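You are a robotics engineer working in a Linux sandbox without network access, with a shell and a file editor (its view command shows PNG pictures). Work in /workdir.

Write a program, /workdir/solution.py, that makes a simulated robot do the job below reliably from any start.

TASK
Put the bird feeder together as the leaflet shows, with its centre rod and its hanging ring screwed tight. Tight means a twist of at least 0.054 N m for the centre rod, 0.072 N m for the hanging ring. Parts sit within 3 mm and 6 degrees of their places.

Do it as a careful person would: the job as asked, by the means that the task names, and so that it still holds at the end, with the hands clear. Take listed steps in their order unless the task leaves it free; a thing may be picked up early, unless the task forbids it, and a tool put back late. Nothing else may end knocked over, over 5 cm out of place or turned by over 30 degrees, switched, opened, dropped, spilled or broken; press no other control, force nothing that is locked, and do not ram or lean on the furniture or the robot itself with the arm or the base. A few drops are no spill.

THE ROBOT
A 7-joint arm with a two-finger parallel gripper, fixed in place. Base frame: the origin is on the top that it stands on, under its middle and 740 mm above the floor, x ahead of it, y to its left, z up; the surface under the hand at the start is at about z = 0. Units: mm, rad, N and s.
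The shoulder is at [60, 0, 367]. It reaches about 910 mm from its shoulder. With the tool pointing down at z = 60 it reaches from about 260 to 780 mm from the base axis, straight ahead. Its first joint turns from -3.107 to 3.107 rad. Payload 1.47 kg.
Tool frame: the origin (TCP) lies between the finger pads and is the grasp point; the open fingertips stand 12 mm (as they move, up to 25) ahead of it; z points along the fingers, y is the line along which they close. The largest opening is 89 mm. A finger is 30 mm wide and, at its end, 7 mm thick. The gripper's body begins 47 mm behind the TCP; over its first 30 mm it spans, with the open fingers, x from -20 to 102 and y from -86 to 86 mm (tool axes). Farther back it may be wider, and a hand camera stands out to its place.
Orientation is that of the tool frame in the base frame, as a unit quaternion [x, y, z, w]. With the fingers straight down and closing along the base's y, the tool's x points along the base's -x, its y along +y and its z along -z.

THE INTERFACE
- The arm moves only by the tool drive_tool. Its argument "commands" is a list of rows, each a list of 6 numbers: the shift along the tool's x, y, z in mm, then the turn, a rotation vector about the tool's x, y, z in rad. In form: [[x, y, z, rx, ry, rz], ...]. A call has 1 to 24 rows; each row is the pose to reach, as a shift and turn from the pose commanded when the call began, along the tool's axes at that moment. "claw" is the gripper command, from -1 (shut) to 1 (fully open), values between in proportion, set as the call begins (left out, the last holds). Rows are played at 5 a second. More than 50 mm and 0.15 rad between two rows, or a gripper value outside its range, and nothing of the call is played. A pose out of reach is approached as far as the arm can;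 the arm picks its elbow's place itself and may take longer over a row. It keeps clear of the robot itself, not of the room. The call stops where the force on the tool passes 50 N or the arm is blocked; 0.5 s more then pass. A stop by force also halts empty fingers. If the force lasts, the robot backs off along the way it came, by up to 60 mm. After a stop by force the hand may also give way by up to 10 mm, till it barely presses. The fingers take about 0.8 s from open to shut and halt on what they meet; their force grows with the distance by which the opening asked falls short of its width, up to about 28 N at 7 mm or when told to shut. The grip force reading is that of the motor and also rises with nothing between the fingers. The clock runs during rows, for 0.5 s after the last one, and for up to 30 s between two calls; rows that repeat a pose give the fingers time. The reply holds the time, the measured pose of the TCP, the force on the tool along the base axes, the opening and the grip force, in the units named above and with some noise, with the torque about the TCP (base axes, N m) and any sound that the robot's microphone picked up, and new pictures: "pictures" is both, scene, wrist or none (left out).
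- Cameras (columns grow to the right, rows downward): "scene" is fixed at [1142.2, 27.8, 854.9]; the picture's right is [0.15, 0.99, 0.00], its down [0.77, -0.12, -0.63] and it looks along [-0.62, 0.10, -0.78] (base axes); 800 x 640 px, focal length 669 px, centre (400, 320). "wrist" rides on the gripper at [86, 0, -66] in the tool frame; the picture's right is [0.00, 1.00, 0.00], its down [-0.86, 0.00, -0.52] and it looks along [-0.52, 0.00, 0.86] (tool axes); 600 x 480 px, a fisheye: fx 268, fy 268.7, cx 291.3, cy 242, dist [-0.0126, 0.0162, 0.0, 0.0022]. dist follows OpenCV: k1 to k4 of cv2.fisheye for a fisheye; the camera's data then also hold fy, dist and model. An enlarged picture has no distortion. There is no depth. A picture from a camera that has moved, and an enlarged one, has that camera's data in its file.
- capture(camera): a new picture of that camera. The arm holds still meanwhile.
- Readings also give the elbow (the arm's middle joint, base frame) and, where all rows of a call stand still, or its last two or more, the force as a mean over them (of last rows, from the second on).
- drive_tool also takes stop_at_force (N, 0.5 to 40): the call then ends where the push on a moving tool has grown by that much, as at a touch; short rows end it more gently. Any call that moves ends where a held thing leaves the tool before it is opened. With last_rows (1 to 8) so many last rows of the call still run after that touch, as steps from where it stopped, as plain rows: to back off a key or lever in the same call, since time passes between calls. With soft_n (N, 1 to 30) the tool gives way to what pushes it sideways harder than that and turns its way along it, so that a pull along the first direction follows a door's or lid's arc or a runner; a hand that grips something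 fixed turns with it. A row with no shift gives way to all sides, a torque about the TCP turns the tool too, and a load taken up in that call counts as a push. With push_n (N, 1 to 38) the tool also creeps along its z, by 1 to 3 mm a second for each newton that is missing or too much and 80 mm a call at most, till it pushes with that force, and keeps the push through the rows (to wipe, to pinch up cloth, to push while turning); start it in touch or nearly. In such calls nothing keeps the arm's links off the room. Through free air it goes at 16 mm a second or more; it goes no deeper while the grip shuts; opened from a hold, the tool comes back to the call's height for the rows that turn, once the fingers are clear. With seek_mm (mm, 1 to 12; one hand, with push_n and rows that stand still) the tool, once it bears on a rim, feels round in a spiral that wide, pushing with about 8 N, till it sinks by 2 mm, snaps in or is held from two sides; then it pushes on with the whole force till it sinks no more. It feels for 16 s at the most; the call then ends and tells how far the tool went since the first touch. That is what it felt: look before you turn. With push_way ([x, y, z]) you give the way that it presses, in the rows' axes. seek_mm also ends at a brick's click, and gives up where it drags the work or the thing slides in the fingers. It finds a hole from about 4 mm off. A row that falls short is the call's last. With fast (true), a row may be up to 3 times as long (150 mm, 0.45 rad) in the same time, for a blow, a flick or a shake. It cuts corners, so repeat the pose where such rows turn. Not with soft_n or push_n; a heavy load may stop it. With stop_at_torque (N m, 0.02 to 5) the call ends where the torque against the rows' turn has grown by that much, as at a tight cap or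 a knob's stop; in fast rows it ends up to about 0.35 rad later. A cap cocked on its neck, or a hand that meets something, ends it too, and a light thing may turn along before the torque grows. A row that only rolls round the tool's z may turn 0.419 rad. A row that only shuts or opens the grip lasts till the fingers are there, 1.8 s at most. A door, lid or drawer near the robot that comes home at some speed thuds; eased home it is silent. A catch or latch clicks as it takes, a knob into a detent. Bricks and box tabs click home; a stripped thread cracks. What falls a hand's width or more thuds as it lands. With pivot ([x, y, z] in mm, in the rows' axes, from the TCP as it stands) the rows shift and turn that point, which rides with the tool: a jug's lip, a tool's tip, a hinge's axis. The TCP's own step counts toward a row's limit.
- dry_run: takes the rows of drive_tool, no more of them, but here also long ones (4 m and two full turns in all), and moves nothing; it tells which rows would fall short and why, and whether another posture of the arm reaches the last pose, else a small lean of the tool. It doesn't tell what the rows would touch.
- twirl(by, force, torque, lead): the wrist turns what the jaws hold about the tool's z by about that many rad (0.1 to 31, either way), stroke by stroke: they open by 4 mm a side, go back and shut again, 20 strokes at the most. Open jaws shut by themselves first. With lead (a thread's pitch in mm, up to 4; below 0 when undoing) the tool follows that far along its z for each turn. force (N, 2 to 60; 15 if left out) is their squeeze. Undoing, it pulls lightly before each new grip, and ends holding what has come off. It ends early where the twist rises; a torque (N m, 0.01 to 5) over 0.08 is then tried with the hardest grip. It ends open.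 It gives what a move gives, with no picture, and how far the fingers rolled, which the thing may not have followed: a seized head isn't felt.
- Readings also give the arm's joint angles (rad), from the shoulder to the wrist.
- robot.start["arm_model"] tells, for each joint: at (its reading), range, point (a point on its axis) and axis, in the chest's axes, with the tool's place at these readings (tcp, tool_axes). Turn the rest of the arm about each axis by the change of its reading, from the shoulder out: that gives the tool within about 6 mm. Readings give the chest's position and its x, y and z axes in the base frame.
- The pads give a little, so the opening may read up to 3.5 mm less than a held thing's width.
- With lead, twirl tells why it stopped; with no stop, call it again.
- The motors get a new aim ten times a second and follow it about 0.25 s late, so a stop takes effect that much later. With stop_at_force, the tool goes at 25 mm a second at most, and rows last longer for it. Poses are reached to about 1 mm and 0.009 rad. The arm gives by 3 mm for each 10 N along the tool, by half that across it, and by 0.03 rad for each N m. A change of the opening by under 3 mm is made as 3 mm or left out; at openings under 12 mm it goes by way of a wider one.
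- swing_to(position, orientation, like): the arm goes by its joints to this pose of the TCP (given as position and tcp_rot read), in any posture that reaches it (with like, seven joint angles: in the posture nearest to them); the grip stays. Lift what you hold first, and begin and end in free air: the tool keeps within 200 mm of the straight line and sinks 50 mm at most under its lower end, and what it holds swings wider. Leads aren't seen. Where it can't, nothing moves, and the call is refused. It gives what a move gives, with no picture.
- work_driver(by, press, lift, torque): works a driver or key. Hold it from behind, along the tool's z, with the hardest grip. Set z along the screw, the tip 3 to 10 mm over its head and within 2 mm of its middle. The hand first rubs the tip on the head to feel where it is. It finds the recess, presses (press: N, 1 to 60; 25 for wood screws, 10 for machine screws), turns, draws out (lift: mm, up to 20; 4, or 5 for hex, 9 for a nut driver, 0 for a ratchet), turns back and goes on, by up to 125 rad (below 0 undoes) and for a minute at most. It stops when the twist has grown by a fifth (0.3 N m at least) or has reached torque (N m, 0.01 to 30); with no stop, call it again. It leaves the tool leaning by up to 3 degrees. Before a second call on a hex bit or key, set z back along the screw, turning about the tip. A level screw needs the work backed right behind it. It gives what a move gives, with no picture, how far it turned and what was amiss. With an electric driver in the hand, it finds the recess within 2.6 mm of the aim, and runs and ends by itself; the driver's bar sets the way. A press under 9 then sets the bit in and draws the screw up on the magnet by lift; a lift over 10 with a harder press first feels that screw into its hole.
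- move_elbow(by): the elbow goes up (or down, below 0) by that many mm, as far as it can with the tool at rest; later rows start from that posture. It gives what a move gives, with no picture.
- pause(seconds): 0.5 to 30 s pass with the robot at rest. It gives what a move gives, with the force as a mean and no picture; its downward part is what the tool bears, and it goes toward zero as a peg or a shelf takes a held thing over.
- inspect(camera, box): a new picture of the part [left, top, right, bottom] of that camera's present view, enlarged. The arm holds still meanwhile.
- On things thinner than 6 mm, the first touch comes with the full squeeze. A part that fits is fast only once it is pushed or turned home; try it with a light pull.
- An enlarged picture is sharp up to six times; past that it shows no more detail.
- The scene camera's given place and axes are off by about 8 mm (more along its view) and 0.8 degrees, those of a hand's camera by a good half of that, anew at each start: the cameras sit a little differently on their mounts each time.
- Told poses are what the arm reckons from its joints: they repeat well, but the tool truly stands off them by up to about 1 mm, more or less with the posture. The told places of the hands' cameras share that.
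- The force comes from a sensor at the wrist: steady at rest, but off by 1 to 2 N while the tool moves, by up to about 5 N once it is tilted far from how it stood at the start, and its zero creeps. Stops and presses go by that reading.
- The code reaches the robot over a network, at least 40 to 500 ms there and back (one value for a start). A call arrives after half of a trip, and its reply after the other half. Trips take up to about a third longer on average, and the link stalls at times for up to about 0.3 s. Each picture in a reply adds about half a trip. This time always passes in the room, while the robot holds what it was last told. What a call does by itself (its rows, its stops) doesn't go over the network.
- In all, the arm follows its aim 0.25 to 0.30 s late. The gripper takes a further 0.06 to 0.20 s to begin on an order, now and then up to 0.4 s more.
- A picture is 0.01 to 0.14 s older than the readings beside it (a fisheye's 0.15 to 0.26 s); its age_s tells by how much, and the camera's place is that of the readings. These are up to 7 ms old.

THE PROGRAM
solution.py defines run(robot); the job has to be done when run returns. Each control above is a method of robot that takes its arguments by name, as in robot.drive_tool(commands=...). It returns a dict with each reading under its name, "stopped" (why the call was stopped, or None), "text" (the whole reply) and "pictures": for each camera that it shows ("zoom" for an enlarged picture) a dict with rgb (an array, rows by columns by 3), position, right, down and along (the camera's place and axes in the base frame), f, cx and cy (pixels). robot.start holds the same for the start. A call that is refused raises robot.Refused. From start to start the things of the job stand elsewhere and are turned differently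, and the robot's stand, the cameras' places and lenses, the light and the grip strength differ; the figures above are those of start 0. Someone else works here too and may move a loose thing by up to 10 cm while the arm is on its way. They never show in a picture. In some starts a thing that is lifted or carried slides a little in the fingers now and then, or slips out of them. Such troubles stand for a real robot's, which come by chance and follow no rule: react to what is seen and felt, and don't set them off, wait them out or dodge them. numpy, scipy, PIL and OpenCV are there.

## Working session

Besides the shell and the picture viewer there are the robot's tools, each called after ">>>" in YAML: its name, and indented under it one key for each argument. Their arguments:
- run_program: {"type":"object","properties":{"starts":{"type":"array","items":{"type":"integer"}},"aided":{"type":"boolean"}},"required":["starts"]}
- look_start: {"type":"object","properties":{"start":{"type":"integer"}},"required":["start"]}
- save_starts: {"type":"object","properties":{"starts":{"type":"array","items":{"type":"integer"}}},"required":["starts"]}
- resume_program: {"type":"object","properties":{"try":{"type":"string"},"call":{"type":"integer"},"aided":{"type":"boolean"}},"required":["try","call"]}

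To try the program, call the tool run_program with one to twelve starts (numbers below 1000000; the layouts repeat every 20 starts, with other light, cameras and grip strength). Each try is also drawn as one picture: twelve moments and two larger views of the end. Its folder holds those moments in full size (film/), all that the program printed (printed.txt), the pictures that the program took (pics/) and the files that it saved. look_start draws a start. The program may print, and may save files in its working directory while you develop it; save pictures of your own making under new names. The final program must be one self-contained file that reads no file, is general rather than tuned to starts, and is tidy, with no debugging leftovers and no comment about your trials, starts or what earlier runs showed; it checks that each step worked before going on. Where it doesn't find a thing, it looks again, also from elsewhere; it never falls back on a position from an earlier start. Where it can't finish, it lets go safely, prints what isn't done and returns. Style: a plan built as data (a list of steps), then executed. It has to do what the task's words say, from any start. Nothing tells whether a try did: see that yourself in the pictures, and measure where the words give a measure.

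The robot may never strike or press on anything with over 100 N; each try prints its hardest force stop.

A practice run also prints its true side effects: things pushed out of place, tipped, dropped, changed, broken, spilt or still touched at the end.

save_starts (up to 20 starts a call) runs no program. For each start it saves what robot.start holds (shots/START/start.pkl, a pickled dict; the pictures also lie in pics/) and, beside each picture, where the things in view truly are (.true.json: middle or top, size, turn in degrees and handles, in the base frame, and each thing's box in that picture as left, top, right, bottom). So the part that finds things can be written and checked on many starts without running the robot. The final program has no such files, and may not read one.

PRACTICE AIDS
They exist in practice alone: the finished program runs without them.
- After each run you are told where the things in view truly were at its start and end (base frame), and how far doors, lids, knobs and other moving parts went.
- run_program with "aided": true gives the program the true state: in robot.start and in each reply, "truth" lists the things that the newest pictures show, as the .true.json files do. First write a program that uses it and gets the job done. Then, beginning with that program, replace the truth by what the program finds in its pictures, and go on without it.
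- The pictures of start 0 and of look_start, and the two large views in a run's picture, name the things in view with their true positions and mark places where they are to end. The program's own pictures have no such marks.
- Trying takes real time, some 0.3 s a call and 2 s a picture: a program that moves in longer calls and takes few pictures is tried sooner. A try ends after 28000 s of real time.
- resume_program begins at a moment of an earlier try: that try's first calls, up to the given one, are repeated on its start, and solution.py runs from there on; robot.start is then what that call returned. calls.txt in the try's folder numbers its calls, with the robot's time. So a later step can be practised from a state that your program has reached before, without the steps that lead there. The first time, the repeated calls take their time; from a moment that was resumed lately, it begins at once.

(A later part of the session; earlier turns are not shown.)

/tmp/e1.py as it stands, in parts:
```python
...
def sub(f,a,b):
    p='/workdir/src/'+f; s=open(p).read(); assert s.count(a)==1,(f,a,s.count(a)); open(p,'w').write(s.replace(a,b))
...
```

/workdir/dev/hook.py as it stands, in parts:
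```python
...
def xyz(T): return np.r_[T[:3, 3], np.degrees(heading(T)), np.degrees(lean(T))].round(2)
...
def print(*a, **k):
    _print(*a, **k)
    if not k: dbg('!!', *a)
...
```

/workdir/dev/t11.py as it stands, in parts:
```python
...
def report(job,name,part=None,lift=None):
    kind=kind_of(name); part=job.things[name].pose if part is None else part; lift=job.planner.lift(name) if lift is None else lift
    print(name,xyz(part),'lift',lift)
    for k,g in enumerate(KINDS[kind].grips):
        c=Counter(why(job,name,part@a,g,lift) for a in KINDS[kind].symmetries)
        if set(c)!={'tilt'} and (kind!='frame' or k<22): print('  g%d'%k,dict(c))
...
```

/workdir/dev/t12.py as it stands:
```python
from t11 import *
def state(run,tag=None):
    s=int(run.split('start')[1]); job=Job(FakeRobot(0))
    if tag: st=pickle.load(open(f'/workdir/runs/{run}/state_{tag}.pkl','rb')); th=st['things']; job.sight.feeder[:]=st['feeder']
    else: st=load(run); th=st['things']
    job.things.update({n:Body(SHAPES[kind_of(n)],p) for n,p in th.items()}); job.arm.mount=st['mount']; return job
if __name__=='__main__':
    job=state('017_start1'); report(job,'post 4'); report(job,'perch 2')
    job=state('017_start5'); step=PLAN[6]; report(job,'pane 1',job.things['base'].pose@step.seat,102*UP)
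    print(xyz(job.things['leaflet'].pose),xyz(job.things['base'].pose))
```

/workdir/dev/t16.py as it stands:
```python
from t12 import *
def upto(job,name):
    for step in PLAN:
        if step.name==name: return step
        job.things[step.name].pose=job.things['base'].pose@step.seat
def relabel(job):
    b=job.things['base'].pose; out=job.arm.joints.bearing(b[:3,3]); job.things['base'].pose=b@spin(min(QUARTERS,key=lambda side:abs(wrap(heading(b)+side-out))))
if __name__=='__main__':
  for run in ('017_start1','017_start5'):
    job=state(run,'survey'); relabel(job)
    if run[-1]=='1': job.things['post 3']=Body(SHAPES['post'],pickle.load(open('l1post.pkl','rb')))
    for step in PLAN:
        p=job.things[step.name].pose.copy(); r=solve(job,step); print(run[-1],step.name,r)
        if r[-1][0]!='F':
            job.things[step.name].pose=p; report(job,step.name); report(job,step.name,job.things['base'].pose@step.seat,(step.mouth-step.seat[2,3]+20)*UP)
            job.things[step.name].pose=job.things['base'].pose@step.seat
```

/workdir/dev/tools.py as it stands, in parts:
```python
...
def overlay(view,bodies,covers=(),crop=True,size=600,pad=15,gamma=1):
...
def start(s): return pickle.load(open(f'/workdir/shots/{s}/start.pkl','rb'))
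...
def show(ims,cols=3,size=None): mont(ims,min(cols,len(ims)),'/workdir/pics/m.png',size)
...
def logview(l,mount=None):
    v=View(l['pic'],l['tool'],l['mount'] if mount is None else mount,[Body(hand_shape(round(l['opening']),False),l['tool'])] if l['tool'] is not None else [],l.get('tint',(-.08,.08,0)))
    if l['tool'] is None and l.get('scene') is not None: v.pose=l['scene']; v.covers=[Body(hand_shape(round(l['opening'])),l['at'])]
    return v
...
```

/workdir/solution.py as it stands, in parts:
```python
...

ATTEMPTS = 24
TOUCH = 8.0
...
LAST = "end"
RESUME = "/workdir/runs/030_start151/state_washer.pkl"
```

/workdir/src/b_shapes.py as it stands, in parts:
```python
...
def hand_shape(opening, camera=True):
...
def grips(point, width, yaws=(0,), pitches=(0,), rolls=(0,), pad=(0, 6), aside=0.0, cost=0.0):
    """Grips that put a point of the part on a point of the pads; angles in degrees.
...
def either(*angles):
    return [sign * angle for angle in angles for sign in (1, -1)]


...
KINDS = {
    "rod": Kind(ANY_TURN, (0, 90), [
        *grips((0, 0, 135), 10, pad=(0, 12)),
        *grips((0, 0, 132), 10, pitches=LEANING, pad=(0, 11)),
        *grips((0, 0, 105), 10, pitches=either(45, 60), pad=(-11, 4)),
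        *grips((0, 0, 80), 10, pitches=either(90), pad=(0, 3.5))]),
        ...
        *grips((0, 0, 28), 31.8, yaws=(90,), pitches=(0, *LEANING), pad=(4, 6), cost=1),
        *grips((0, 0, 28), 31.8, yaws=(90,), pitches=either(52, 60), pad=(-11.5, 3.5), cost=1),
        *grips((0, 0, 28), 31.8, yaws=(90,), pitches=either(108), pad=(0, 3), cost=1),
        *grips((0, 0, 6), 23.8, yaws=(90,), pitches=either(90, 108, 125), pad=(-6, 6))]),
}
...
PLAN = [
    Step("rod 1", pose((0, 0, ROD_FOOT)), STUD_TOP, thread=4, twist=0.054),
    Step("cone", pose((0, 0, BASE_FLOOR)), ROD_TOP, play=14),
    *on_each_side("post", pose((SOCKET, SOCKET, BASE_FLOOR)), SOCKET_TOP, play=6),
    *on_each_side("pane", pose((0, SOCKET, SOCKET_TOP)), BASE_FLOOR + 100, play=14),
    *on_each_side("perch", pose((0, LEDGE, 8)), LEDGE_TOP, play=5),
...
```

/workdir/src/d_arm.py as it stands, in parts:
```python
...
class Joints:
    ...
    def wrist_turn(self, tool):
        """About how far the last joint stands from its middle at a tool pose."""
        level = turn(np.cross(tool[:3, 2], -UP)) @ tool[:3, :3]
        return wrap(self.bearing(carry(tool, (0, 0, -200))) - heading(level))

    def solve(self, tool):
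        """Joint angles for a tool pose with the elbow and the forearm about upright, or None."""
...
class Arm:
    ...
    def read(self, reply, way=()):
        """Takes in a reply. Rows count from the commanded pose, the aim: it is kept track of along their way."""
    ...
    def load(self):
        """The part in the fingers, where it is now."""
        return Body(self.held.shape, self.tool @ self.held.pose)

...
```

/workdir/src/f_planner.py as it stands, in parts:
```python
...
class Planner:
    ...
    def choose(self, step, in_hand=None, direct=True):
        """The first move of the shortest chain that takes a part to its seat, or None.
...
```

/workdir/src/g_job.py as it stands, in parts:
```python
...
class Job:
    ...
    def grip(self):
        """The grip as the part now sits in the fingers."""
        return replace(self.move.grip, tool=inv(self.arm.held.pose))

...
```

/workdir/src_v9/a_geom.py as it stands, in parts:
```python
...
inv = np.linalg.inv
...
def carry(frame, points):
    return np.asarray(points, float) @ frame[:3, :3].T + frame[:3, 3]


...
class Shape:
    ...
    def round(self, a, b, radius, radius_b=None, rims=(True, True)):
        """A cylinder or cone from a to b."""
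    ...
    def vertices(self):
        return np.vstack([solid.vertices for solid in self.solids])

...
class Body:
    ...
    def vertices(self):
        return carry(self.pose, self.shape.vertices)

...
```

>>> resume_program:
  try: "030_start151"
  call: 484

```text
start 151: the program ran to its end; ended at 2275 s after 465 calls; force stops 0; side effects: none; picture: runs/031_start151/film.png
truly, at the start (base frame, mm): feeder base middle [558.0, 57.0, 13.0], turned 132.0 degrees; seed cone middle [716.0, -44.0, 21.0], turned 135.0 degrees; grooved post middle [431.0, 255.0, 54.0], turned 135.0 degrees; clear pane middle [161.0, 221.0, 44.0], turned 135.0 degrees; perch middle [258.0, 124.0, 25.0], turned 135.0 degrees; grooved post middle [397.0, 288.0, 54.0], turned 135.0 degrees; clear pane middle [194.0, 255.0, 44.0], turned 135.0 degrees; perch middle [181.0, 140.0, 21.0], turned 137.0 degrees; grooved post middle [363.0, 322.0, 54.0], turned 135.0 degrees; clear pane middle [227.0, 288.0, 44.0], turned 135.0 degrees; perch middle [325.0, 190.0, 25.0], turned 135.0 degrees; grooved post middle [330.0, 356.0, 54.0], turned 135.0 degrees; clear pane middle [260.0, 321.0, 44.0], turned 135.0 degrees; perch middle [358.0, 223.0, 25.0], turned 135.0 degrees; top frame middle [805.0, -141.0, 16.0], turned 135.0 degrees; copper roof middle [631.0, -171.0, 24.0], turned 135.0 degrees
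truly, at the end (base frame, mm): feeder base middle [559.0, 57.0, 13.0], turned 132.0 degrees; grooved post middle [562.0, 114.0, 58.0], turned 132.0 degrees; clear pane middle [589.0, 84.0, 66.0], turned 132.0 degrees; perch middle [620.0, 113.0, 29.0], turned 132.0 degrees; perch middle [614.0, -5.0, 29.0], turned 42.0 degrees; grooved post middle [615.0, 54.0, 58.0], turned 132.0 degrees; clear pane middle [532.0, 87.0, 66.0], turned 42.0 degrees; perch middle [503.0, 119.0, 29.0], turned -138.0 degrees; copper roof middle [558.0, 57.0, 136.0], turned 157.0 degrees; rain washer middle [559.0, 57.0, 159.0], turned -133.0 degrees; centre rod middle [559.0, 57.0, 94.0], turned 87.0 degrees; hanging ring middle [464.0, 193.0, 9.0], turned -43.0 degrees; pane tray middle [291.0, 253.0, 15.0], turned 135.0 degrees; feeder leaflet middle [308.0, -180.0, 133.0], turned 136.0 degrees; roof tray middle [701.0, -157.0, 6.0], turned 135.0 degrees
ring: the part is not where it was seen
ring: no grip is in reach
Traceback (most recent call last):
  File "solution.py", line 2282, in run
    (dev_main if 'dev_main' in globals() else _run)(_Robot(robot))
    ~~~~~~~~~~~~~~~~~~~~~~~~~~~~~~~~~~~~~~~~~~~~~~~^^^^^^^^^^^^^^^
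  File "solution.py", line 2306, in dev_main
    job.fit(step); _save(job, step.name)
    ~~~~~~~^^^^^^
  File "solution.py", line 2210, in fit
    raise Trouble(f"the {name} could not be fitted")
<run_path>.Trouble: the ring could not be fitted
calls 465 pictures 124 real 2471 s cpu 1074 s MB 336
```

```bash
cd /workdir; ls runs | tail -3; grep -v "above\|loose\|study ring" runs/031_start151/dbg.log | cut -c1-190 | head -90
```

```text
030_start165
030_start168
031_start151
#474 p1 plan ring final grip 0 [ 689.33 -288.56   47.65  -45.39]
#478 p2 confirm ring 0.00 [0. 0. 0. 0.]
#478 p2 !! ring: the part is not where it was seen
#484 p4 follow tray 0.97 [ 0.09 -0.38  1.4  -0.09]
#484 p4 spot ring 0.71 [ 646.65 -164.58   18.64   37.16  111.01]
#493 p7 plan ring None grip 74 [ 642.44 -167.6    35.93  -52.39]
#497 p8 confirm ring 0.71 [ 0.01 -0.29 -0.08  0.62]
#500 p8 gap 23.9 [-1.3 -0.1  0.2]
#507 p10 load 0.78 [-1.31  1.47 -0.18] [ 1.94  0.53 -0.33] ['0.80/303', '0.75/221']
#509 p10 lower [ 0.14  0.28 -0.7 ] [-1.2 -0.2  0.3]
#533 p16 plan ring None grip 74 [443.11 180.74  31.97  47.4 ]
#537 p17 confirm ring 0.79 [ 0.72  1.06  0.   -1.8 ]
#540 p17 gap 23.9 [-1.1  0.   0.3]
#546 p19 merits [[61.0, 7.0], [90.0, 54.0], [69.0, 47.0], [31.0, 0.0], [4.0, 12.0], [3.0, -34.0], [-20.0, -42.0], [-31.0, -41.0], [-23.0, -39.0], [43.0, -5.0], [67.0, 30.0], [-4.0, -38.0], [
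#546 p19 load 0.88 [-1.95  1.16 -0.09] [7.69 2.44 4.51] ['0.98/296', '0.75/217']
#546 p19 replan (False, None)
#550 p21 merits [[87.0, 54.0], [88.0, 54.0], [88.0, 54.0], [21.0, 20.0], [28.0, 37.0], [9.0, -42.0], [-8.0, -30.0], [-21.0, -34.0], [-9.0, -38.0], [6.0, 30.0], [18.0, 46.0], [-9.0, -40.0], [
#550 p21 load 0.87 [-0.02  0.13  0.02] [ 0.79  0.46 -0.63] ['0.97/298', '0.74/232']
#552 p21 lower [-0.01  0.42 -1.04] [-1.7 -0.1  0.5]
#575 p27 !! ring: no grip is in reach
#582 p29 follow tray 0.98 [ 0.03 -0.27  1.27  0.  ]
#582 p29 spot ring 0.40 [ 862.1  -455.45    2.72   81.06   30.48]
#588 p31 follow tray 0.99 [-0.49  0.67  0.32  0.02]
#588 p31 spot ring 0.40 [ 862.1  -455.45    2.72   81.06   30.48]
#594 p33 follow base 0.80 [ 0.06 -0.33  0.66  0.25]
#594 p33 spot ring 0.54 [467.94 200.38  -0.28  17.62  14.62]
#600 p35 follow rack 0.82 [ 0.42 -0.55  0.85 -0.1 ]
#600 p35 spot ring 0.55 [449.07 178.82  13.94 134.54 107.26]
#610 p38 plan ring None grip 74 [444.32 181.38  31.79  48.8 ]
#614 p39 confirm ring 0.78 [ 0.84  0.13 -0.14 -0.45]
#617 p39 gap 23.9 [-1.2 -0.4  0.3]
#623 p41 merits [[67.0, 33.0], [87.0, 52.0], [58.0, 67.0], [-6.0, -24.0], [32.0, 30.0], [4.0, -32.0], [-24.0, -31.0], [-8.0, -55.0], [-15.0, -41.0], [40.0, 9.0], [55.0, 17.0], [-21.0, -35.0]
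#623 p41 load 0.86 [-1.11  0.98 -0.1 ] [7.23 2.63 5.12] ['0.97/296', '0.72/217']
#623 p41 replan (False, None)
#627 p43 load 0.90 [-0.03  0.09  0.03] [ 0.44  0.54 -0.2 ] ['0.97/298', '0.80/233']
#629 p43 lower [-0.05  0.23 -1.02] [-1.4 -0.3  0.4]
#652 p49 plan ring None grip 74 [444.37 180.91  32.19  49.1 ]
#656 p50 confirm ring 0.79 [-0.06  0.2  -0.1  -1.46]
#659 p50 gap 23.9 [-0.6 -0.2  0. ]
#665 p52 merits [[60.0, 31.0], [81.0, 63.0], [60.0, 61.0], [-3.0, -32.0], [65.0, 17.0], [-5.0, -36.0], [-20.0, -36.0], [-5.0, -54.0], [-17.0, -41.0], [46.0, 7.0], [-1.0, -31.0], [-6.0, -31.0
#665 p52 load 0.86 [-1.21  2.51 -0.01] [7.43 2.83 2.19] ['0.92/299', '0.77/218']
#665 p52 replan (False, None)
#669 p54 load 0.86 [ 0.02 -0.13 -0.06] [0.43 0.17 0.42] ['0.92/300', '0.79/233']
#671 p54 lower [ 0.33  0.27 -1.84] [-1.3 -0.2  0.7]
#695 p60 plan ring None grip 74 [443.95 180.72  31.86  49.22]
#699 p61 confirm ring 0.78 [ 0.48  0.45 -0.11 -1.32]
#702 p61 gap 23.9 [-0.7 -0.2 -0.2]
#708 p63 merits [[64.0, 37.0], [73.0, 54.0], [58.0, 54.0], [-8.0, -13.0], [1.0, 18.0], [-1.0, -33.0], [-25.0, -32.0], [-22.0, -54.0], [-18.0, -41.0], [43.0, 2.0], [57.0, 18.0], [-11.0, -42.0
#708 p63 load 0.82 [-1.92  2.3   0.06] [6.09 2.19 2.33] ['0.88/300', '0.73/217']
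#708 p63 replan (False, None)
#712 p65 merits [[74.0, 57.0], [84.0, 61.0], [74.0, 57.0], [29.0, 37.0], [20.0, 36.0], [10.0, -41.0], [-19.0, -27.0], [-22.0, -35.0], [-12.0, -29.0], [23.0, 37.0], [63.0, 51.0], [-15.0, -38.
#712 p65 load 0.88 [ 0.58 -1.16 -0.07] [2.48 1.05 1.95] ['0.96/299', '0.78/229']
#714 p65 lower [-0.02  0.24 -1.04] [-1.5 -0.2  0.5]
#737 p71 plan ring None grip 74 [444.39 180.02  32.    49.73]
#741 p72 confirm ring 0.79 [ 0.26  0.05 -0.11 -0.98]
#744 p72 gap 23.9 [-0.8  0.   0.3]
#750 p74 merits [[59.0, 15.0], [86.0, 47.0], [56.0, 62.0], [-2.0, -25.0], [59.0, 26.0], [-2.0, -34.0], [-19.0, -36.0], [-13.0, -58.0], [-17.0, -39.0], [46.0, -5.0], [-18.0, -7.0], [-18.0, -4
#750 p74 load 0.85 [-1.16  1.34 -0.08] [6.95 2.51 4.73] ['0.96/294', '0.70/218']
#750 p74 replan (False, None)
#754 p76 merits [[84.0, 44.0], [84.0, 48.0], [84.0, 48.0], [20.0, 36.0], [12.0, 11.0], [1.0, -30.0], [-6.0, -27.0], [-21.0, -32.0], [-9.0, -46.0], [9.0, 26.0], [23.0, 46.0], [-18.0, -42.0], 
#754 p76 load 0.86 [ 0.01 -0.02 -0.01] [ 0.74  0.58 -0.19] ['0.95/298', '0.73/233']
#756 p76 lower [ 0.32  0.31 -1.13] [-1.5 -0.1  0.3]
#779 p82 plan ring None grip 74 [444.13 180.83  32.14  48.93]
#783 p83 confirm ring 0.76 [ 0.16  0.18 -0.12 -1.15]
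#786 p83 gap 23.9 [-1.1  0.   0.4]
#792 p85 merits [[58.0, 22.0], [77.0, 57.0], [61.0, 55.0], [-5.0, -36.0], [64.0, 24.0], [-4.0, -33.0], [-20.0, -39.0], [-11.0, -54.0], [-16.0, -42.0], [45.0, 8.0], [-0.0, -36.0], [-13.0, -44
#792 p85 load 0.83 [-1.5   2.52 -0.03] [7.3  2.74 2.39] ['0.90/299', '0.74/216']
#792 p85 replan (False, None)
#796 p87 load 0.86 [ 0.13 -0.29 -0.06] [0.55 0.11 0.55] ['0.92/300', '0.78/233']
#798 p87 lower [ 0.44  0.13 -1.61] [-1.4 -0.2  0.7]
#822 p93 plan ring None grip 74 [444.05 180.61  31.86  48.48]
#826 p94 confirm ring 0.79 [ 0.25  0.15 -0.11 -1.01]
#829 p94 gap 23.9 [-1.   0.3 -0.4]
#835 p96 merits [[49.0, 17.0], [72.0, -0.0], [62.0, 57.0], [-7.0, -37.0], [66.0, 1.0], [-16.0, -38.0], [-24.0, -37.0], [-10.0, -55.0], [-16.0, -47.0], [30.0, 7.0], [-7.0, -33.0], [-11.0, -35
#835 p96 load 0.80 [-0.3   1.23 -0.13] [9.69 1.99 0.72] ['0.82/303', '0.78/220']
#835 p96 replan (False, None)
#839 p98 merits [[63.0, 52.0], [79.0, 52.0], [62.0, 54.0], [-2.0, -33.0], [56.0, 63.0], [4.0, -30.0], [-14.0, -30.0], [-22.0, -52.0], [-16.0, -35.0], [66.0, 55.0], [57.0, 57.0], [-22.0, -41.
#839 p98 load 0.84 [-0.31  0.41  0.04] [0.3  0.82 3.57] ['0.91/297', '0.75/234']
#841 p98 lower [ 0.69  0.21 -1.27] [-0.8 -0.4 -0.2]
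#864 p104 plan ring None grip 74 [444.06 180.82  32.1   48.62]
#868 p105 confirm ring 0.77 [ 0.07  0.45 -0.1  -1.3 ]
#871 p105 gap 23.9 [-1.2  0.  -0.3]
#877 p107 merits [[64.0, 49.0], [88.0, 56.0], [62.0, 54.0], [-1.0, -26.0], [66.0, 26.0], [4.0, -35.0], [-24.0, -35.0], [-10.0, -53.0], [-11.0, -41.0], [46.0, 9.0], [-23.0, -4.0], [-11.0, -40
#877 p107 load 0.89 [-1.08  1.3  -0.08] [6.39 2.69 4.34] ['0.98/296', '0.77/217']
#877 p107 replan (False, None)
#881 p109 load 0.87 [0.03 0.04 0.  ] [ 0.64  0.36 -0.38] ['0.96/299', '0.75/233']
#883 p109 lower [ 1.04  0.74 -1.13] [-1.  -0.3 -0.3]
#906 p115 plan ring None grip 74 [444.56 181.28  31.9   49.08]
#910 p116 confirm ring 0.79 [ 0.24  0.16 -0.11 -0.98]
#913 p116 gap 23.9 [-0.9 -0.1  0. ]
```

```bash
cd /workdir; cat runs/031_start151/printed.txt | sort | uniq -c | sort -rn | head -20
```

```text
      1 ring: the part is not where it was seen
      1 ring: no grip is in reach
      1 calls 465 pictures 124 real 2471 s cpu 1074 s MB 336
      1 Traceback (most recent call last):
      1 <run_path>.Trouble: the ring could not be fitted
      1   File "solution.py", line 2306, in dev_main
      1   File "solution.py", line 2282, in run
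      1   File "solution.py", line 2210, in fit
      1     ~~~~~~~~~~~~~~~~~~~~~~~~~~~~~~~~~~~~~~~~~~~~~~~^^^^^^^^^^^^^^^
      1     ~~~~~~~^^^^^^
      1     raise Trouble(f"the {name} could not be fitted")
      1     job.fit(step); _save(job, step.name)
      1     (dev_main if 'dev_main' in globals() else _run)(_Robot(robot))
```

```bash
cd /workdir; grep "study ring" runs/031_start151/dbg.log | awk '$5>0.72' | cut -c1-130 | head -30; cd dev; cat > t87.py <<'EOF'
from t16 import *
L=load('031_start151'); job=state('030_start151','washer')
for i in (17,39,50):
    job.things['ring'].pose=P=L['views'][i]['things']['ring']
    print(i,xyz(P),P[:3,0].round(3),job.things['ring'].vertices[:,2].min().round(2))
    report(job,'ring')
    for k in (66,67,68,69):
        g=KINDS['ring'].grips[k]
        for a in KINDS['ring'].symmetries:
            t=P@a@g.tool
            if t[2,2]<-.45:
                v=Body(hand_shape(round(g.width)),t).vertices; print(k, np.round(t[2,2],2), np.round(job.arm.joints.wrist_turn(t),2), Body(hand_shape(round(g.opening)),t).vertices[:,2].min().round(1), v[:,2].min().round(1), carry(inv(t),v[v[:,2].argmin()]).round(0))
V=[logview(L['views'][i]) for i in (14,15,16)]
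job.things['ring'].pose=L['views'][17]['things']['ring']
show([overlay(v,[job.things['ring']],size=500,pad=60) for v in V])
EOF
timeout 300 python3 t87.py | head -90
```

```text
#493 p7 study ring 0.83 [ 646.62 -165.07   18.43   37.81  106.12] [ 660.91 -180.53   12.35] True
#493 p7 study ring 0.77 [ 646.59 -165.24   19.13   43.41  107.17] [ 661.58 -179.86   12.66] True
#493 p7 study ring 0.83 [ 646.68 -165.09   18.47   37.81  106.13] [ 660.97 -180.54   12.38] True
#493 p7 study ring 0.83 [ 646.65 -165.08   18.44   38.03  105.76] [ 661.01 -180.53   12.49] True
#493 p7 study ring 0.83 [ 646.63 -165.1    18.45 -142.24  106.19] [ 660.91 -180.56   12.34] True
#493 p7 study ring 0.83 [ 646.76 -165.15   18.58   38.03  105.81] [ 661.11 -180.59   12.6 ] True
#493 p7 study ring 0.83 [ 646.61 -165.1    18.43   37.83  106.12] [ 660.9  -180.56   12.35] True
#522 p13 study ring 0.78 [447.69 178.3   15.31 -48.13 107.19] [463.87 191.58   8.84] True
#522 p13 study ring 0.86 [447.43 177.86  14.27 136.64 105.74] [463.17 191.9    8.33] True
#522 p13 study ring 0.73 [448.41 178.89  14.9  -49.32 107.02] [464.3  192.55   8.48] True
#522 p13 study ring 0.83 [447.64 178.06  14.6  -42.73 106.09] [463.19 192.25   8.52] True
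#522 p13 study ring 0.79 [447.65 178.22  15.2  132.56 106.86] [463.78 191.63   8.85] True
#522 p13 study ring 0.78 [447.72 178.36  15.42 -48.52 107.53] [463.92 191.56   8.82] True
#522 p13 study ring 0.78 [447.68 178.33  15.32 -48.59 107.28] [463.9  191.56   8.81] True
#533 p16 study ring 0.84 [447.31 177.82  14.14 137.03 105.84] [462.98 191.94   8.16] True
#533 p16 study ring 0.84 [447.26 177.9   14.17 136.6  105.75] [463.   191.93   8.22] True
#533 p16 study ring 0.79 [447.51 178.26  15.1  132.78 106.97] [463.59 191.7    8.7 ] True
#533 p16 study ring 0.78 [447.63 178.15  15.87 139.97 105.73] [463.76 191.74   9.93] True
#533 p16 study ring 0.82 [447.29 177.84  14.2  -42.4  106.1 ] [462.99 191.87   8.12] True
#533 p16 study ring 0.84 [447.31 177.81  14.12 136.97 105.8 ] [463.   191.9    8.15] True
#533 p16 study ring 0.81 [447.29 177.83  14.15 137.56 106.03] [462.99 191.87   8.1 ] True
#565 p24 study ring 0.78 [449.13 179.4   15.92 -47.63 108.61] [464.93 192.88   8.92] True
#565 p24 study ring 0.80 [448.89 179.03  15.03 134.53 106.86] [464.53 193.01   8.68] True
#565 p24 study ring 0.75 [448.97 179.06  15.36 -48.66 106.72] [464.67 192.99   9.05] True
#565 p24 study ring 0.83 [448.87 178.9   14.45 -40.07 106.98] [464.07 193.33   8.05] True
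#565 p24 study ring 0.77 [449.11 179.42  15.9  132.3  108.6 ] [464.92 192.89   8.91] True
#565 p24 study ring 0.80 [448.86 178.97  14.86 -45.67 106.52] [464.52 192.97   8.63] True
#565 p24 study ring 0.78 [449.05 179.29  15.71 -47.09 108.2 ] [464.84 192.86   8.87] True
#575 p27 study ring 0.82 [448.72 178.84  14.43 -40.41 106.21] [463.93 193.38   8.31] True
#575 p27 study ring 0.80 [448.92 179.12  15.26 134.98 106.83] [464.53 193.13   8.92] True
17 [447.31 177.81  15.68 -43.03 105.8 ] [ 0.7  -0.65  0.3 ] -0.0
ring [447.31 177.81  15.68 -43.03 105.8 ] lift [ 0.  0. 15.]
  g64 {'table': 1, 'tilt': 1}
  g65 {'tilt': 1, 'wrist': 1}
  g66 {'table': 1, 'tilt': 1}
  g67 {'tilt': 1, 'wrist': 1}
  g68 {'table': 1, 'tilt': 1}
  g69 {'tilt': 1, 'wrist': 1}
  g70 {'table': 1, 'tilt': 1}
  g71 {'tilt': 1, 'wrist': 1}
  g72 {'table': 1, 'tilt': 1}
  g73 {'tilt': 1, 'wrist': 1}
  g74 {'ok': 1, 'tilt': 1}
  g75 {'tilt': 1, 'wrist': 1}
  g76 {'table': 1, 'tilt': 1}
  g77 {'tilt': 1, 'wrist': 1}
66 -0.55 -0.04 -14.0 -14.0 [ 95. -14. -64.]
67 -0.55 3.1 -3.2 -2.2 [-15.  23.  22.]
68 -0.66 -0.07 -2.8 -1.9 [ 16. -23.  22.]
69 -0.66 3.07 -2.8 -1.9 [-16.  23.  22.]
39 [448.37 178.83  15.4  -41.67 105.67] [ 0.72 -0.64  0.28] 0.0
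ring [448.37 178.83  15.4  -41.67 105.67] lift [ 0.  0. 15.]
  g64 {'table': 1, 'tilt': 1}
  g65 {'tilt': 1, 'wrist': 1}
  g66 {'table': 1, 'tilt': 1}
  g67 {'tilt': 1, 'wrist': 1}
  g68 {'table': 1, 'tilt': 1}
  g69 {'tilt': 1, 'wrist': 1}
  g70 {'table': 1, 'tilt': 1}
  g71 {'tilt': 1, 'wrist': 1}
  g72 {'table': 1, 'tilt': 1}
  g73 {'tilt': 1, 'wrist': 1}
  g74 {'ok': 1, 'tilt': 1}
  g75 {'tilt': 1, 'wrist': 1}
  g76 {'table': 1, 'tilt': 1}
  g77 {'tilt': 1, 'wrist': 1}
66 -0.56 -0.08 -13.5 -13.5 [ 95. -14. -64.]
67 -0.56 3.06 -2.8 -1.9 [-16.  23.  22.]
68 -0.66 -0.1 -2.4 -1.6 [ 16. -23.  22.]
69 -0.66 3.04 -2.4 -1.6 [-16.  23.  22.]
50 [448.45 178.14  15.85 -41.19 106.23] [ 0.72 -0.63  0.29] 0.0
ring [448.45 178.14  15.85 -41.19 106.23] lift [ 0.  0. 15.]
  g64 {'table': 1, 'tilt': 1}
  g65 {'tilt': 1, 'wrist': 1}
  g66 {'table': 1, 'tilt': 1}
  g67 {'tilt': 1, 'wrist': 1}
  g68 {'table': 1, 'tilt': 1}
  g69 {'tilt': 1, 'wrist': 1}
  g70 {'table': 1, 'tilt': 1}
  g71 {'tilt': 1, 'wrist': 1}
  g72 {'table': 1, 'tilt': 1}
  g73 {'tilt': 1, 'wrist': 1}
  g74 {'ok': 1, 'tilt': 1}
  g75 {'tilt': 1, 'wrist': 1}
  g76 {'table': 1, 'tilt': 1}
  g77 {'tilt': 1, 'wrist': 1}
66 -0.55 -0.07 -14.7 -14.7 [ 95. -14. -64.]
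67 -0.55 3.07 -2.9 -2.0 [-16.  23.  22.]
68 -0.65 -0.1 -2.6 -1.7 [ 16. -23.  22.]
69 -0.65 3.04 -2.6 -1.7 [-16.  23.  22.]
```

View /workdir/pics/m.png

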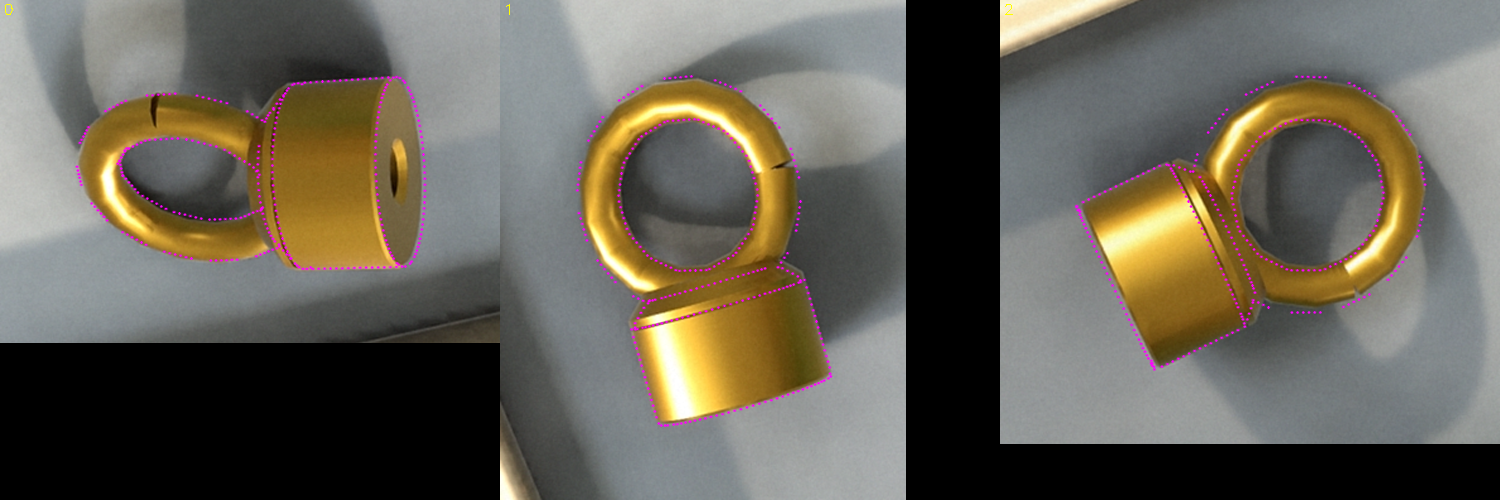

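```bash
cd /workdir; cat > /tmp/e93.py <<'EOF'
exec(open('/tmp/e1.py').read().split("sub('d_arm.py'")[0])
sub('b_shapes.py','''        *grips((0, 0, 28), 31.8, yaws=(90,), pitches=either(52, 60), pad=(-11.5, 3.5), cost=1),
        *grips((0, 0, 28), 31.8, yaws=(90,), pitches=either(108), pad=(0, 3), cost=1),
        *grips((0, 0, 6), 23.8, yaws=(90,), pitches=either(90, 108, 125), pad=(-6, 6))]),''',
'''        *grips((0, 0, 28), 31, yaws=(73, 90, 107), pitches=either(52, 60), pad=(-10, 5), cost=1),
        *grips((0, 0, 28), 31, yaws=(73, 90, 107), pitches=either(52, 60), pad=(-11.5, 3.5), cost=1.5),
        *grips((0, 0, 6), 23.8, yaws=(73, 90, 107), pitches=either(90, 108, 125), pad=(-6, 6))]),''')
EOF
python3 /tmp/e93.py; cd dev; cat > t87.py <<'EOF'
from t16 import *
L=load('031_start151'); job=state('030_start151','washer'); G=KINDS['ring'].grips
for i in (8,17,39,50):
    job.things['ring'].pose=P=L['views'][i]['things']['ring']
    print(i,xyz(P),P[:3,0].round(3),job.things['ring'].vertices[:,2].min().round(2))
    m=job.planner.choose(PLAN[-1]); t=m.start@m.grip.tool
    print('  ',G.index(m.grip),m.place.final,xyz(t),t[:3,1].round(2),Body(hand_shape(round(m.grip.width)),t).vertices[:,2].min().round(1), solve(job,PLAN[-1]))
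st=pickle.load(open('/workdir/runs/030_start151/state_washer.pkl','rb')); st['things']['ring']=L['views'][17]['things']['ring']; st['call']=532
pickle.dump(st,open('/workdir/runs/030_start151/state_lying.pkl','wb'))
EOF
timeout 400 python3 t87.py | head -90; sed -n 518,534p ../runs/031_start151/calls.txt | cut -c1-150
```

```text
8 [ 646.76 -165.15   19.6  -141.97  105.81] [-0.75 -0.59 -0.29] 4.0
   98 False [ 642.44 -167.6    35.93  -52.39  163.22] [-0.75 -0.59 -0.29] 6.3 ['lie/g98(5s)', 'F/g84']
17 [447.31 177.81  15.68 -43.03 105.8 ] [ 0.7  -0.65  0.3 ] -0.0
   76 True [472.37 200.83  28.9   41.2  134.19] [ 0.67 -0.74  0.02] 2.3 ['F/g76']
39 [448.37 178.83  15.4  -41.67 105.67] [ 0.72 -0.64  0.28] 0.0
   76 True [473.03 202.24  28.7   43.91 134.33] [ 0.69 -0.72 -0.  ] 2.4 ['F/g76']
50 [448.45 178.14  15.85 -41.19 106.23] [ 0.72 -0.63  0.29] 0.0
   76 True [472.98 201.87  28.81  43.52 133.77] [ 0.69 -0.72  0.01] 2.5 ['F/g76']
518 1055.8 s drive_tool
519 1060.4 s drive_tool
520 1061.6 s drive_tool
521 1063.0 s drive_tool
522 1064.6 s drive_tool
523 1066.7 s swing_to
524 1068.3 s drive_tool
525 1068.3 s inspect
526 1070.5 s swing_to
527 1071.6 s drive_tool
528 1071.8 s inspect
529 1073.1 s drive_tool
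530 1075.8 s swing_to
531 1076.8 s drive_tool
532 1076.8 s inspect
533 1107.8 s drive_tool
534 1108.9 s drive_tool
```

```bash
cd /workdir; python3 - <<'EOF'
import pickle
st=pickle.load(open('/workdir/runs/030_start151/state_washer.pkl','rb')); st['things'].pop('ring'); st['call']=484
pickle.dump(st,open('/workdir/runs/030_start151/state_lying.pkl','wb'))
EOF
./b end 030_start151/state_lying.pkl; sed -i 's/^ATTEMPTS = 24/ATTEMPTS = 12/' solution.py
```

```text
2310 solution.py
```

>>> resume_program:
  try: "030_start151"
  call: 484

```text
start 151: the program ran to its end; ended at 1691 s after 215 calls; force stops 0; side effects: none; picture: runs/032_start151/film.png
truly, at the start (base frame, mm): feeder base middle [558.0, 57.0, 13.0], turned 132.0 degrees; seed cone middle [716.0, -44.0, 21.0], turned 135.0 degrees; grooved post middle [431.0, 255.0, 54.0], turned 135.0 degrees; clear pane middle [161.0, 221.0, 44.0], turned 135.0 degrees; perch middle [258.0, 124.0, 25.0], turned 135.0 degrees; grooved post middle [397.0, 288.0, 54.0], turned 135.0 degrees; clear pane middle [194.0, 255.0, 44.0], turned 135.0 degrees; perch middle [181.0, 140.0, 21.0], turned 137.0 degrees; grooved post middle [363.0, 322.0, 54.0], turned 135.0 degrees; clear pane middle [227.0, 288.0, 44.0], turned 135.0 degrees; perch middle [325.0, 190.0, 25.0], turned 135.0 degrees; grooved post middle [330.0, 356.0, 54.0], turned 135.0 degrees; clear pane middle [260.0, 321.0, 44.0], turned 135.0 degrees; perch middle [358.0, 223.0, 25.0], turned 135.0 degrees; top frame middle [805.0, -141.0, 16.0], turned 135.0 degrees; copper roof middle [631.0, -171.0, 24.0], turned 135.0 degrees
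truly, at the end (base frame, mm): feeder base middle [559.0, 57.0, 13.0], turned 132.0 degrees; grooved post middle [562.0, 114.0, 58.0], turned 132.0 degrees; clear pane middle [589.0, 84.0, 66.0], turned 132.0 degrees; perch middle [620.0, 113.0, 29.0], turned 132.0 degrees; grooved post middle [555.0, 1.0, 58.0], turned 131.0 degrees; clear pane middle [529.0, 30.0, 66.0], turned -48.0 degrees; perch middle [497.0, 2.0, 29.0], turned -48.0 degrees; grooved post middle [502.0, 60.0, 58.0], turned 132.0 degrees; perch middle [614.0, -5.0, 29.0], turned 42.0 degrees; grooved post middle [615.0, 54.0, 58.0], turned 132.0 degrees; clear pane middle [532.0, 87.0, 66.0], turned 42.0 degrees; perch middle [503.0, 119.0, 29.0], turned -138.0 degrees; top frame middle [558.0, 57.0, 112.0], turned 131.0 degrees; copper roof middle [558.0, 57.0, 136.0], turned 157.0 degrees; rain washer middle [559.0, 57.0, 159.0], turned -133.0 degrees; centre rod middle [559.0, 57.0, 94.0], turned 87.0 degrees
ring: the fingers did not close on the part
ring: no grip is in reach
ring: the part is not where it was seen
ring: no grip is in reach
ring: no grip is in reach
Traceback (most recent call last):
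  File "solution.py", line 2282, in run
    (dev_main if 'dev_main' in globals() else _run)(_Robot(robot))
    ~~~~~~~~~~~~~~~~~~~~~~~~~~~~~~~~~~~~~~~~~~~~~~~^^^^^^^^^^^^^^^
  File "solution.py", line 2306, in dev_main
    job.fit(step); _save(job, step.name)
    ~~~~~~~^^^^^^
  File "solution.py", line 2210, in fit
    raise Trouble(f"the {name} could not be fitted")
<run_path>.Trouble: the ring could not be fitted
calls 215 pictures 65 real 1281 s cpu 604 s MB 350
```

```bash
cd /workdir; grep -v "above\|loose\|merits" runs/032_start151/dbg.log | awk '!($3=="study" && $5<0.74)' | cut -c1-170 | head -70
```

```text
#490 p3 follow tray 0.99 [-0.31  0.15  0.25 -0.06]
#490 p3 spot ring 0.68 [ 646.9  -164.82   18.84   34.96  109.08]
#496 p5 follow tray 1.00 [-0.14  0.32  0.29  0.03]
#496 p5 spot ring 0.68 [ 646.9  -164.82   18.84   34.96  109.08]
#502 p7 follow base 0.78 [ 0.32 -0.55  0.66  0.24]
#502 p7 spot ring 0.68 [ 646.9  -164.82   18.84   34.96  109.08]
#508 p9 follow rack 0.82 [ 0.35 -0.27  1.   -0.09]
#508 p9 spot ring 0.68 [ 646.9  -164.82   18.84   34.96  109.08]
#518 p12 study ring 0.83 [ 646.38 -165.04   18.04   38.52  105.39] [ 660.88 -180.41   12.22] True
#518 p12 study ring 0.76 [ 646.69 -165.39   18.94   40.8   106.94] [ 661.38 -180.35   12.55] True
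#518 p12 study ring 0.83 [ 646.26 -165.06   17.71   38.67  105.22] [ 660.79 -180.43   11.96] True
#518 p12 study ring 0.78 [ 646.47 -165.37   19.09   43.7   107.29] [ 661.49 -179.95   12.58] True
#518 p12 study ring 0.84 [ 646.33 -165.07   17.82 -141.28  105.04] [ 660.89 -180.42   12.13] True
#518 p12 study ring 0.84 [ 646.29 -165.08   17.79   38.71  105.14] [ 660.83 -180.44   12.07] True
#518 p12 study ring 0.83 [ 646.4  -165.08   18.09   38.21  105.9 ] [ 660.79 -180.47   12.09] True
#518 p12 plan ring None grip 92 [ 645.36 -164.37   36.23  -46.76]
#522 p13 confirm ring 0.74 [ 0.46 -0.28 -0.1  -0.5 ]
#525 p13 gap 23.2 [-1.3  0.   0. ]
#532 p15 load 0.81 [-1.05  1.19  0.05] [ 0.6   0.62 -0.67] ['0.82/264', '0.80/172']
#534 p15 lower [ 0.15  0.29 -0.45] [-1.5  0.   0.1]
#548 p18 study ring 0.81 [446.88 177.48  14.54 -46.61 106.24] [462.92 191.09   8.41] True
#548 p18 study ring 0.83 [446.84 177.48  14.01 136.64 105.6 ] [462.59 191.54   8.12] True
#548 p18 study ring 0.84 [446.95 177.43  14.29 -43.18 105.77] [462.65 191.51   8.34] True
#548 p18 study ring 0.82 [446.87 177.48  14.49 133.45 106.23] [462.91 191.1    8.37] True
#548 p18 study ring 0.80 [446.96 177.61  14.99 -47.02 106.73] [463.01 191.13   8.68] True
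#548 p18 study ring 0.81 [447.01 177.6   15.01 -46.73 106.6 ] [463.05 191.15   8.75] True
#558 p21 study ring 0.81 [447.08 177.58  14.83 -42.04 107.06] [462.73 191.51   8.4 ] True
#558 p21 study ring 0.84 [446.97 177.38  14.54 136.79 105.95] [462.68 191.43   8.52] True
#558 p21 study ring 0.81 [447.1  177.56  15.11 -47.58 106.77] [463.2  191.01   8.79] True
#558 p21 study ring 0.82 [447.13 177.58  15.21 133.62 106.72] [463.14 191.16   8.91] True
#558 p21 study ring 0.83 [447.   177.45  14.65 -43.37 106.05] [462.7  191.49   8.59] True
#558 p21 study ring 0.83 [446.83 177.3   14.23 -43.2  105.81] [462.53 191.38   8.26] True
#558 p21 plan ring final grip 76 [472.21 200.26  28.84  41.38]
#563 p22 confirm ring 0.93 [ 2.15  1.67 -0.22  1.31]
#566 p22 gap 5.5 [-1.6  0.7  2.8]
#569 p22 !! ring: the fingers did not close on the part
#579 p25 study ring 0.75 [430.91 192.81  14.3  -52.7  106.82] [448.48 204.27   7.96] True
#579 p25 study ring 0.80 [429.98 193.9   15.24 124.34 108.37] [448.   204.29   8.34] True
#579 p25 study ring 0.74 [430.87 192.68  14.12 -52.82 106.86] [448.44 204.13   7.77] True
#579 p25 !! ring: no grip is in reach
#586 p27 follow tray 0.94 [-0.65 -0.31  0.38 -0.07]
#586 p27 spot ring 0.37 [ 982.86 -319.76    0.    113.97    0.  ]
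#592 p29 follow tray 0.98 [ 0.17 -0.11  0.36  0.03]
#592 p29 spot ring 0.37 [ 982.86 -319.76    0.    113.97    0.  ]
#598 p31 follow base 0.80 [ 0.25 -0.24  0.83 -0.08]
#598 p31 spot ring 0.41 [459.58 198.26   0.   152.97   0.  ]
#604 p33 follow rack 0.85 [-0.2  -0.01  0.72  0.01]
#604 p33 spot ring 0.54 [440.27 197.28   0.   176.44   0.  ]
#604 p33 plan ring final grip 0 [440.27 197.28  43.65  -3.56]
#608 p34 confirm ring 0.42 [-5.77  1.41 -0.01  5.82]
#608 p34 !! ring: the part is not where it was seen
#614 p36 follow base 0.74 [-0.23  0.09  0.38 -0.05]
#614 p36 follow rack 0.84 [0.68 0.28 1.11 0.08]
#614 p36 spot ring 0.54 [430.98 193.41  12.03 127.41 109.73]
#620 p38 follow rack 0.84 [-0.16 -0.05  0.98 -0.1 ]
#620 p38 spot ring 0.54 [430.98 193.41  12.03 127.41 109.73]
#626 p40 follow base 0.75 [-0.11  0.1   0.79  0.1 ]
#626 p40 spot ring 0.57 [432.6  193.5   20.19 124.82 109.01]
#632 p42 follow tray 0.98 [0.55 0.18 0.4  0.02]
#632 p42 spot ring 0.57 [432.6  193.5   20.19 124.82 109.01]
#642 p45 study ring 0.77 [431.23 194.77  16.77 123.14 109.99] [449.25 204.72   9.28] True
#642 p45 study ring 0.80 [430.66 194.18  15.   124.47 107.73] [448.71 204.65   8.33] True
#642 p45 study ring 0.80 [430.5  194.03  15.2  124.7  107.25] [448.6  204.54   8.7 ] True
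#642 p45 study ring 0.74 [431.39 194.65  16.14 126.06 104.91] [450.02 204.73  10.5 ] True
#642 p45 study ring 0.78 [431.26 194.71  16.68 -57.21 110.05] [449.28 204.67   9.17] True
#642 p45 study ring 0.79 [430.87 194.16  15.61 124.61 108.26] [448.86 204.62   8.75] True
#642 p45 study ring 0.80 [430.64 194.23  15.05 124.44 107.96] [448.68 204.68   8.3 ] True
#642 p45 !! ring: no grip is in reach
#648 p47 follow base 0.72 [ 0.23 -0.1   0.72 -0.07]
#648 p47 follow rack 0.82 [-0.03  0.18  1.17  0.03]
```

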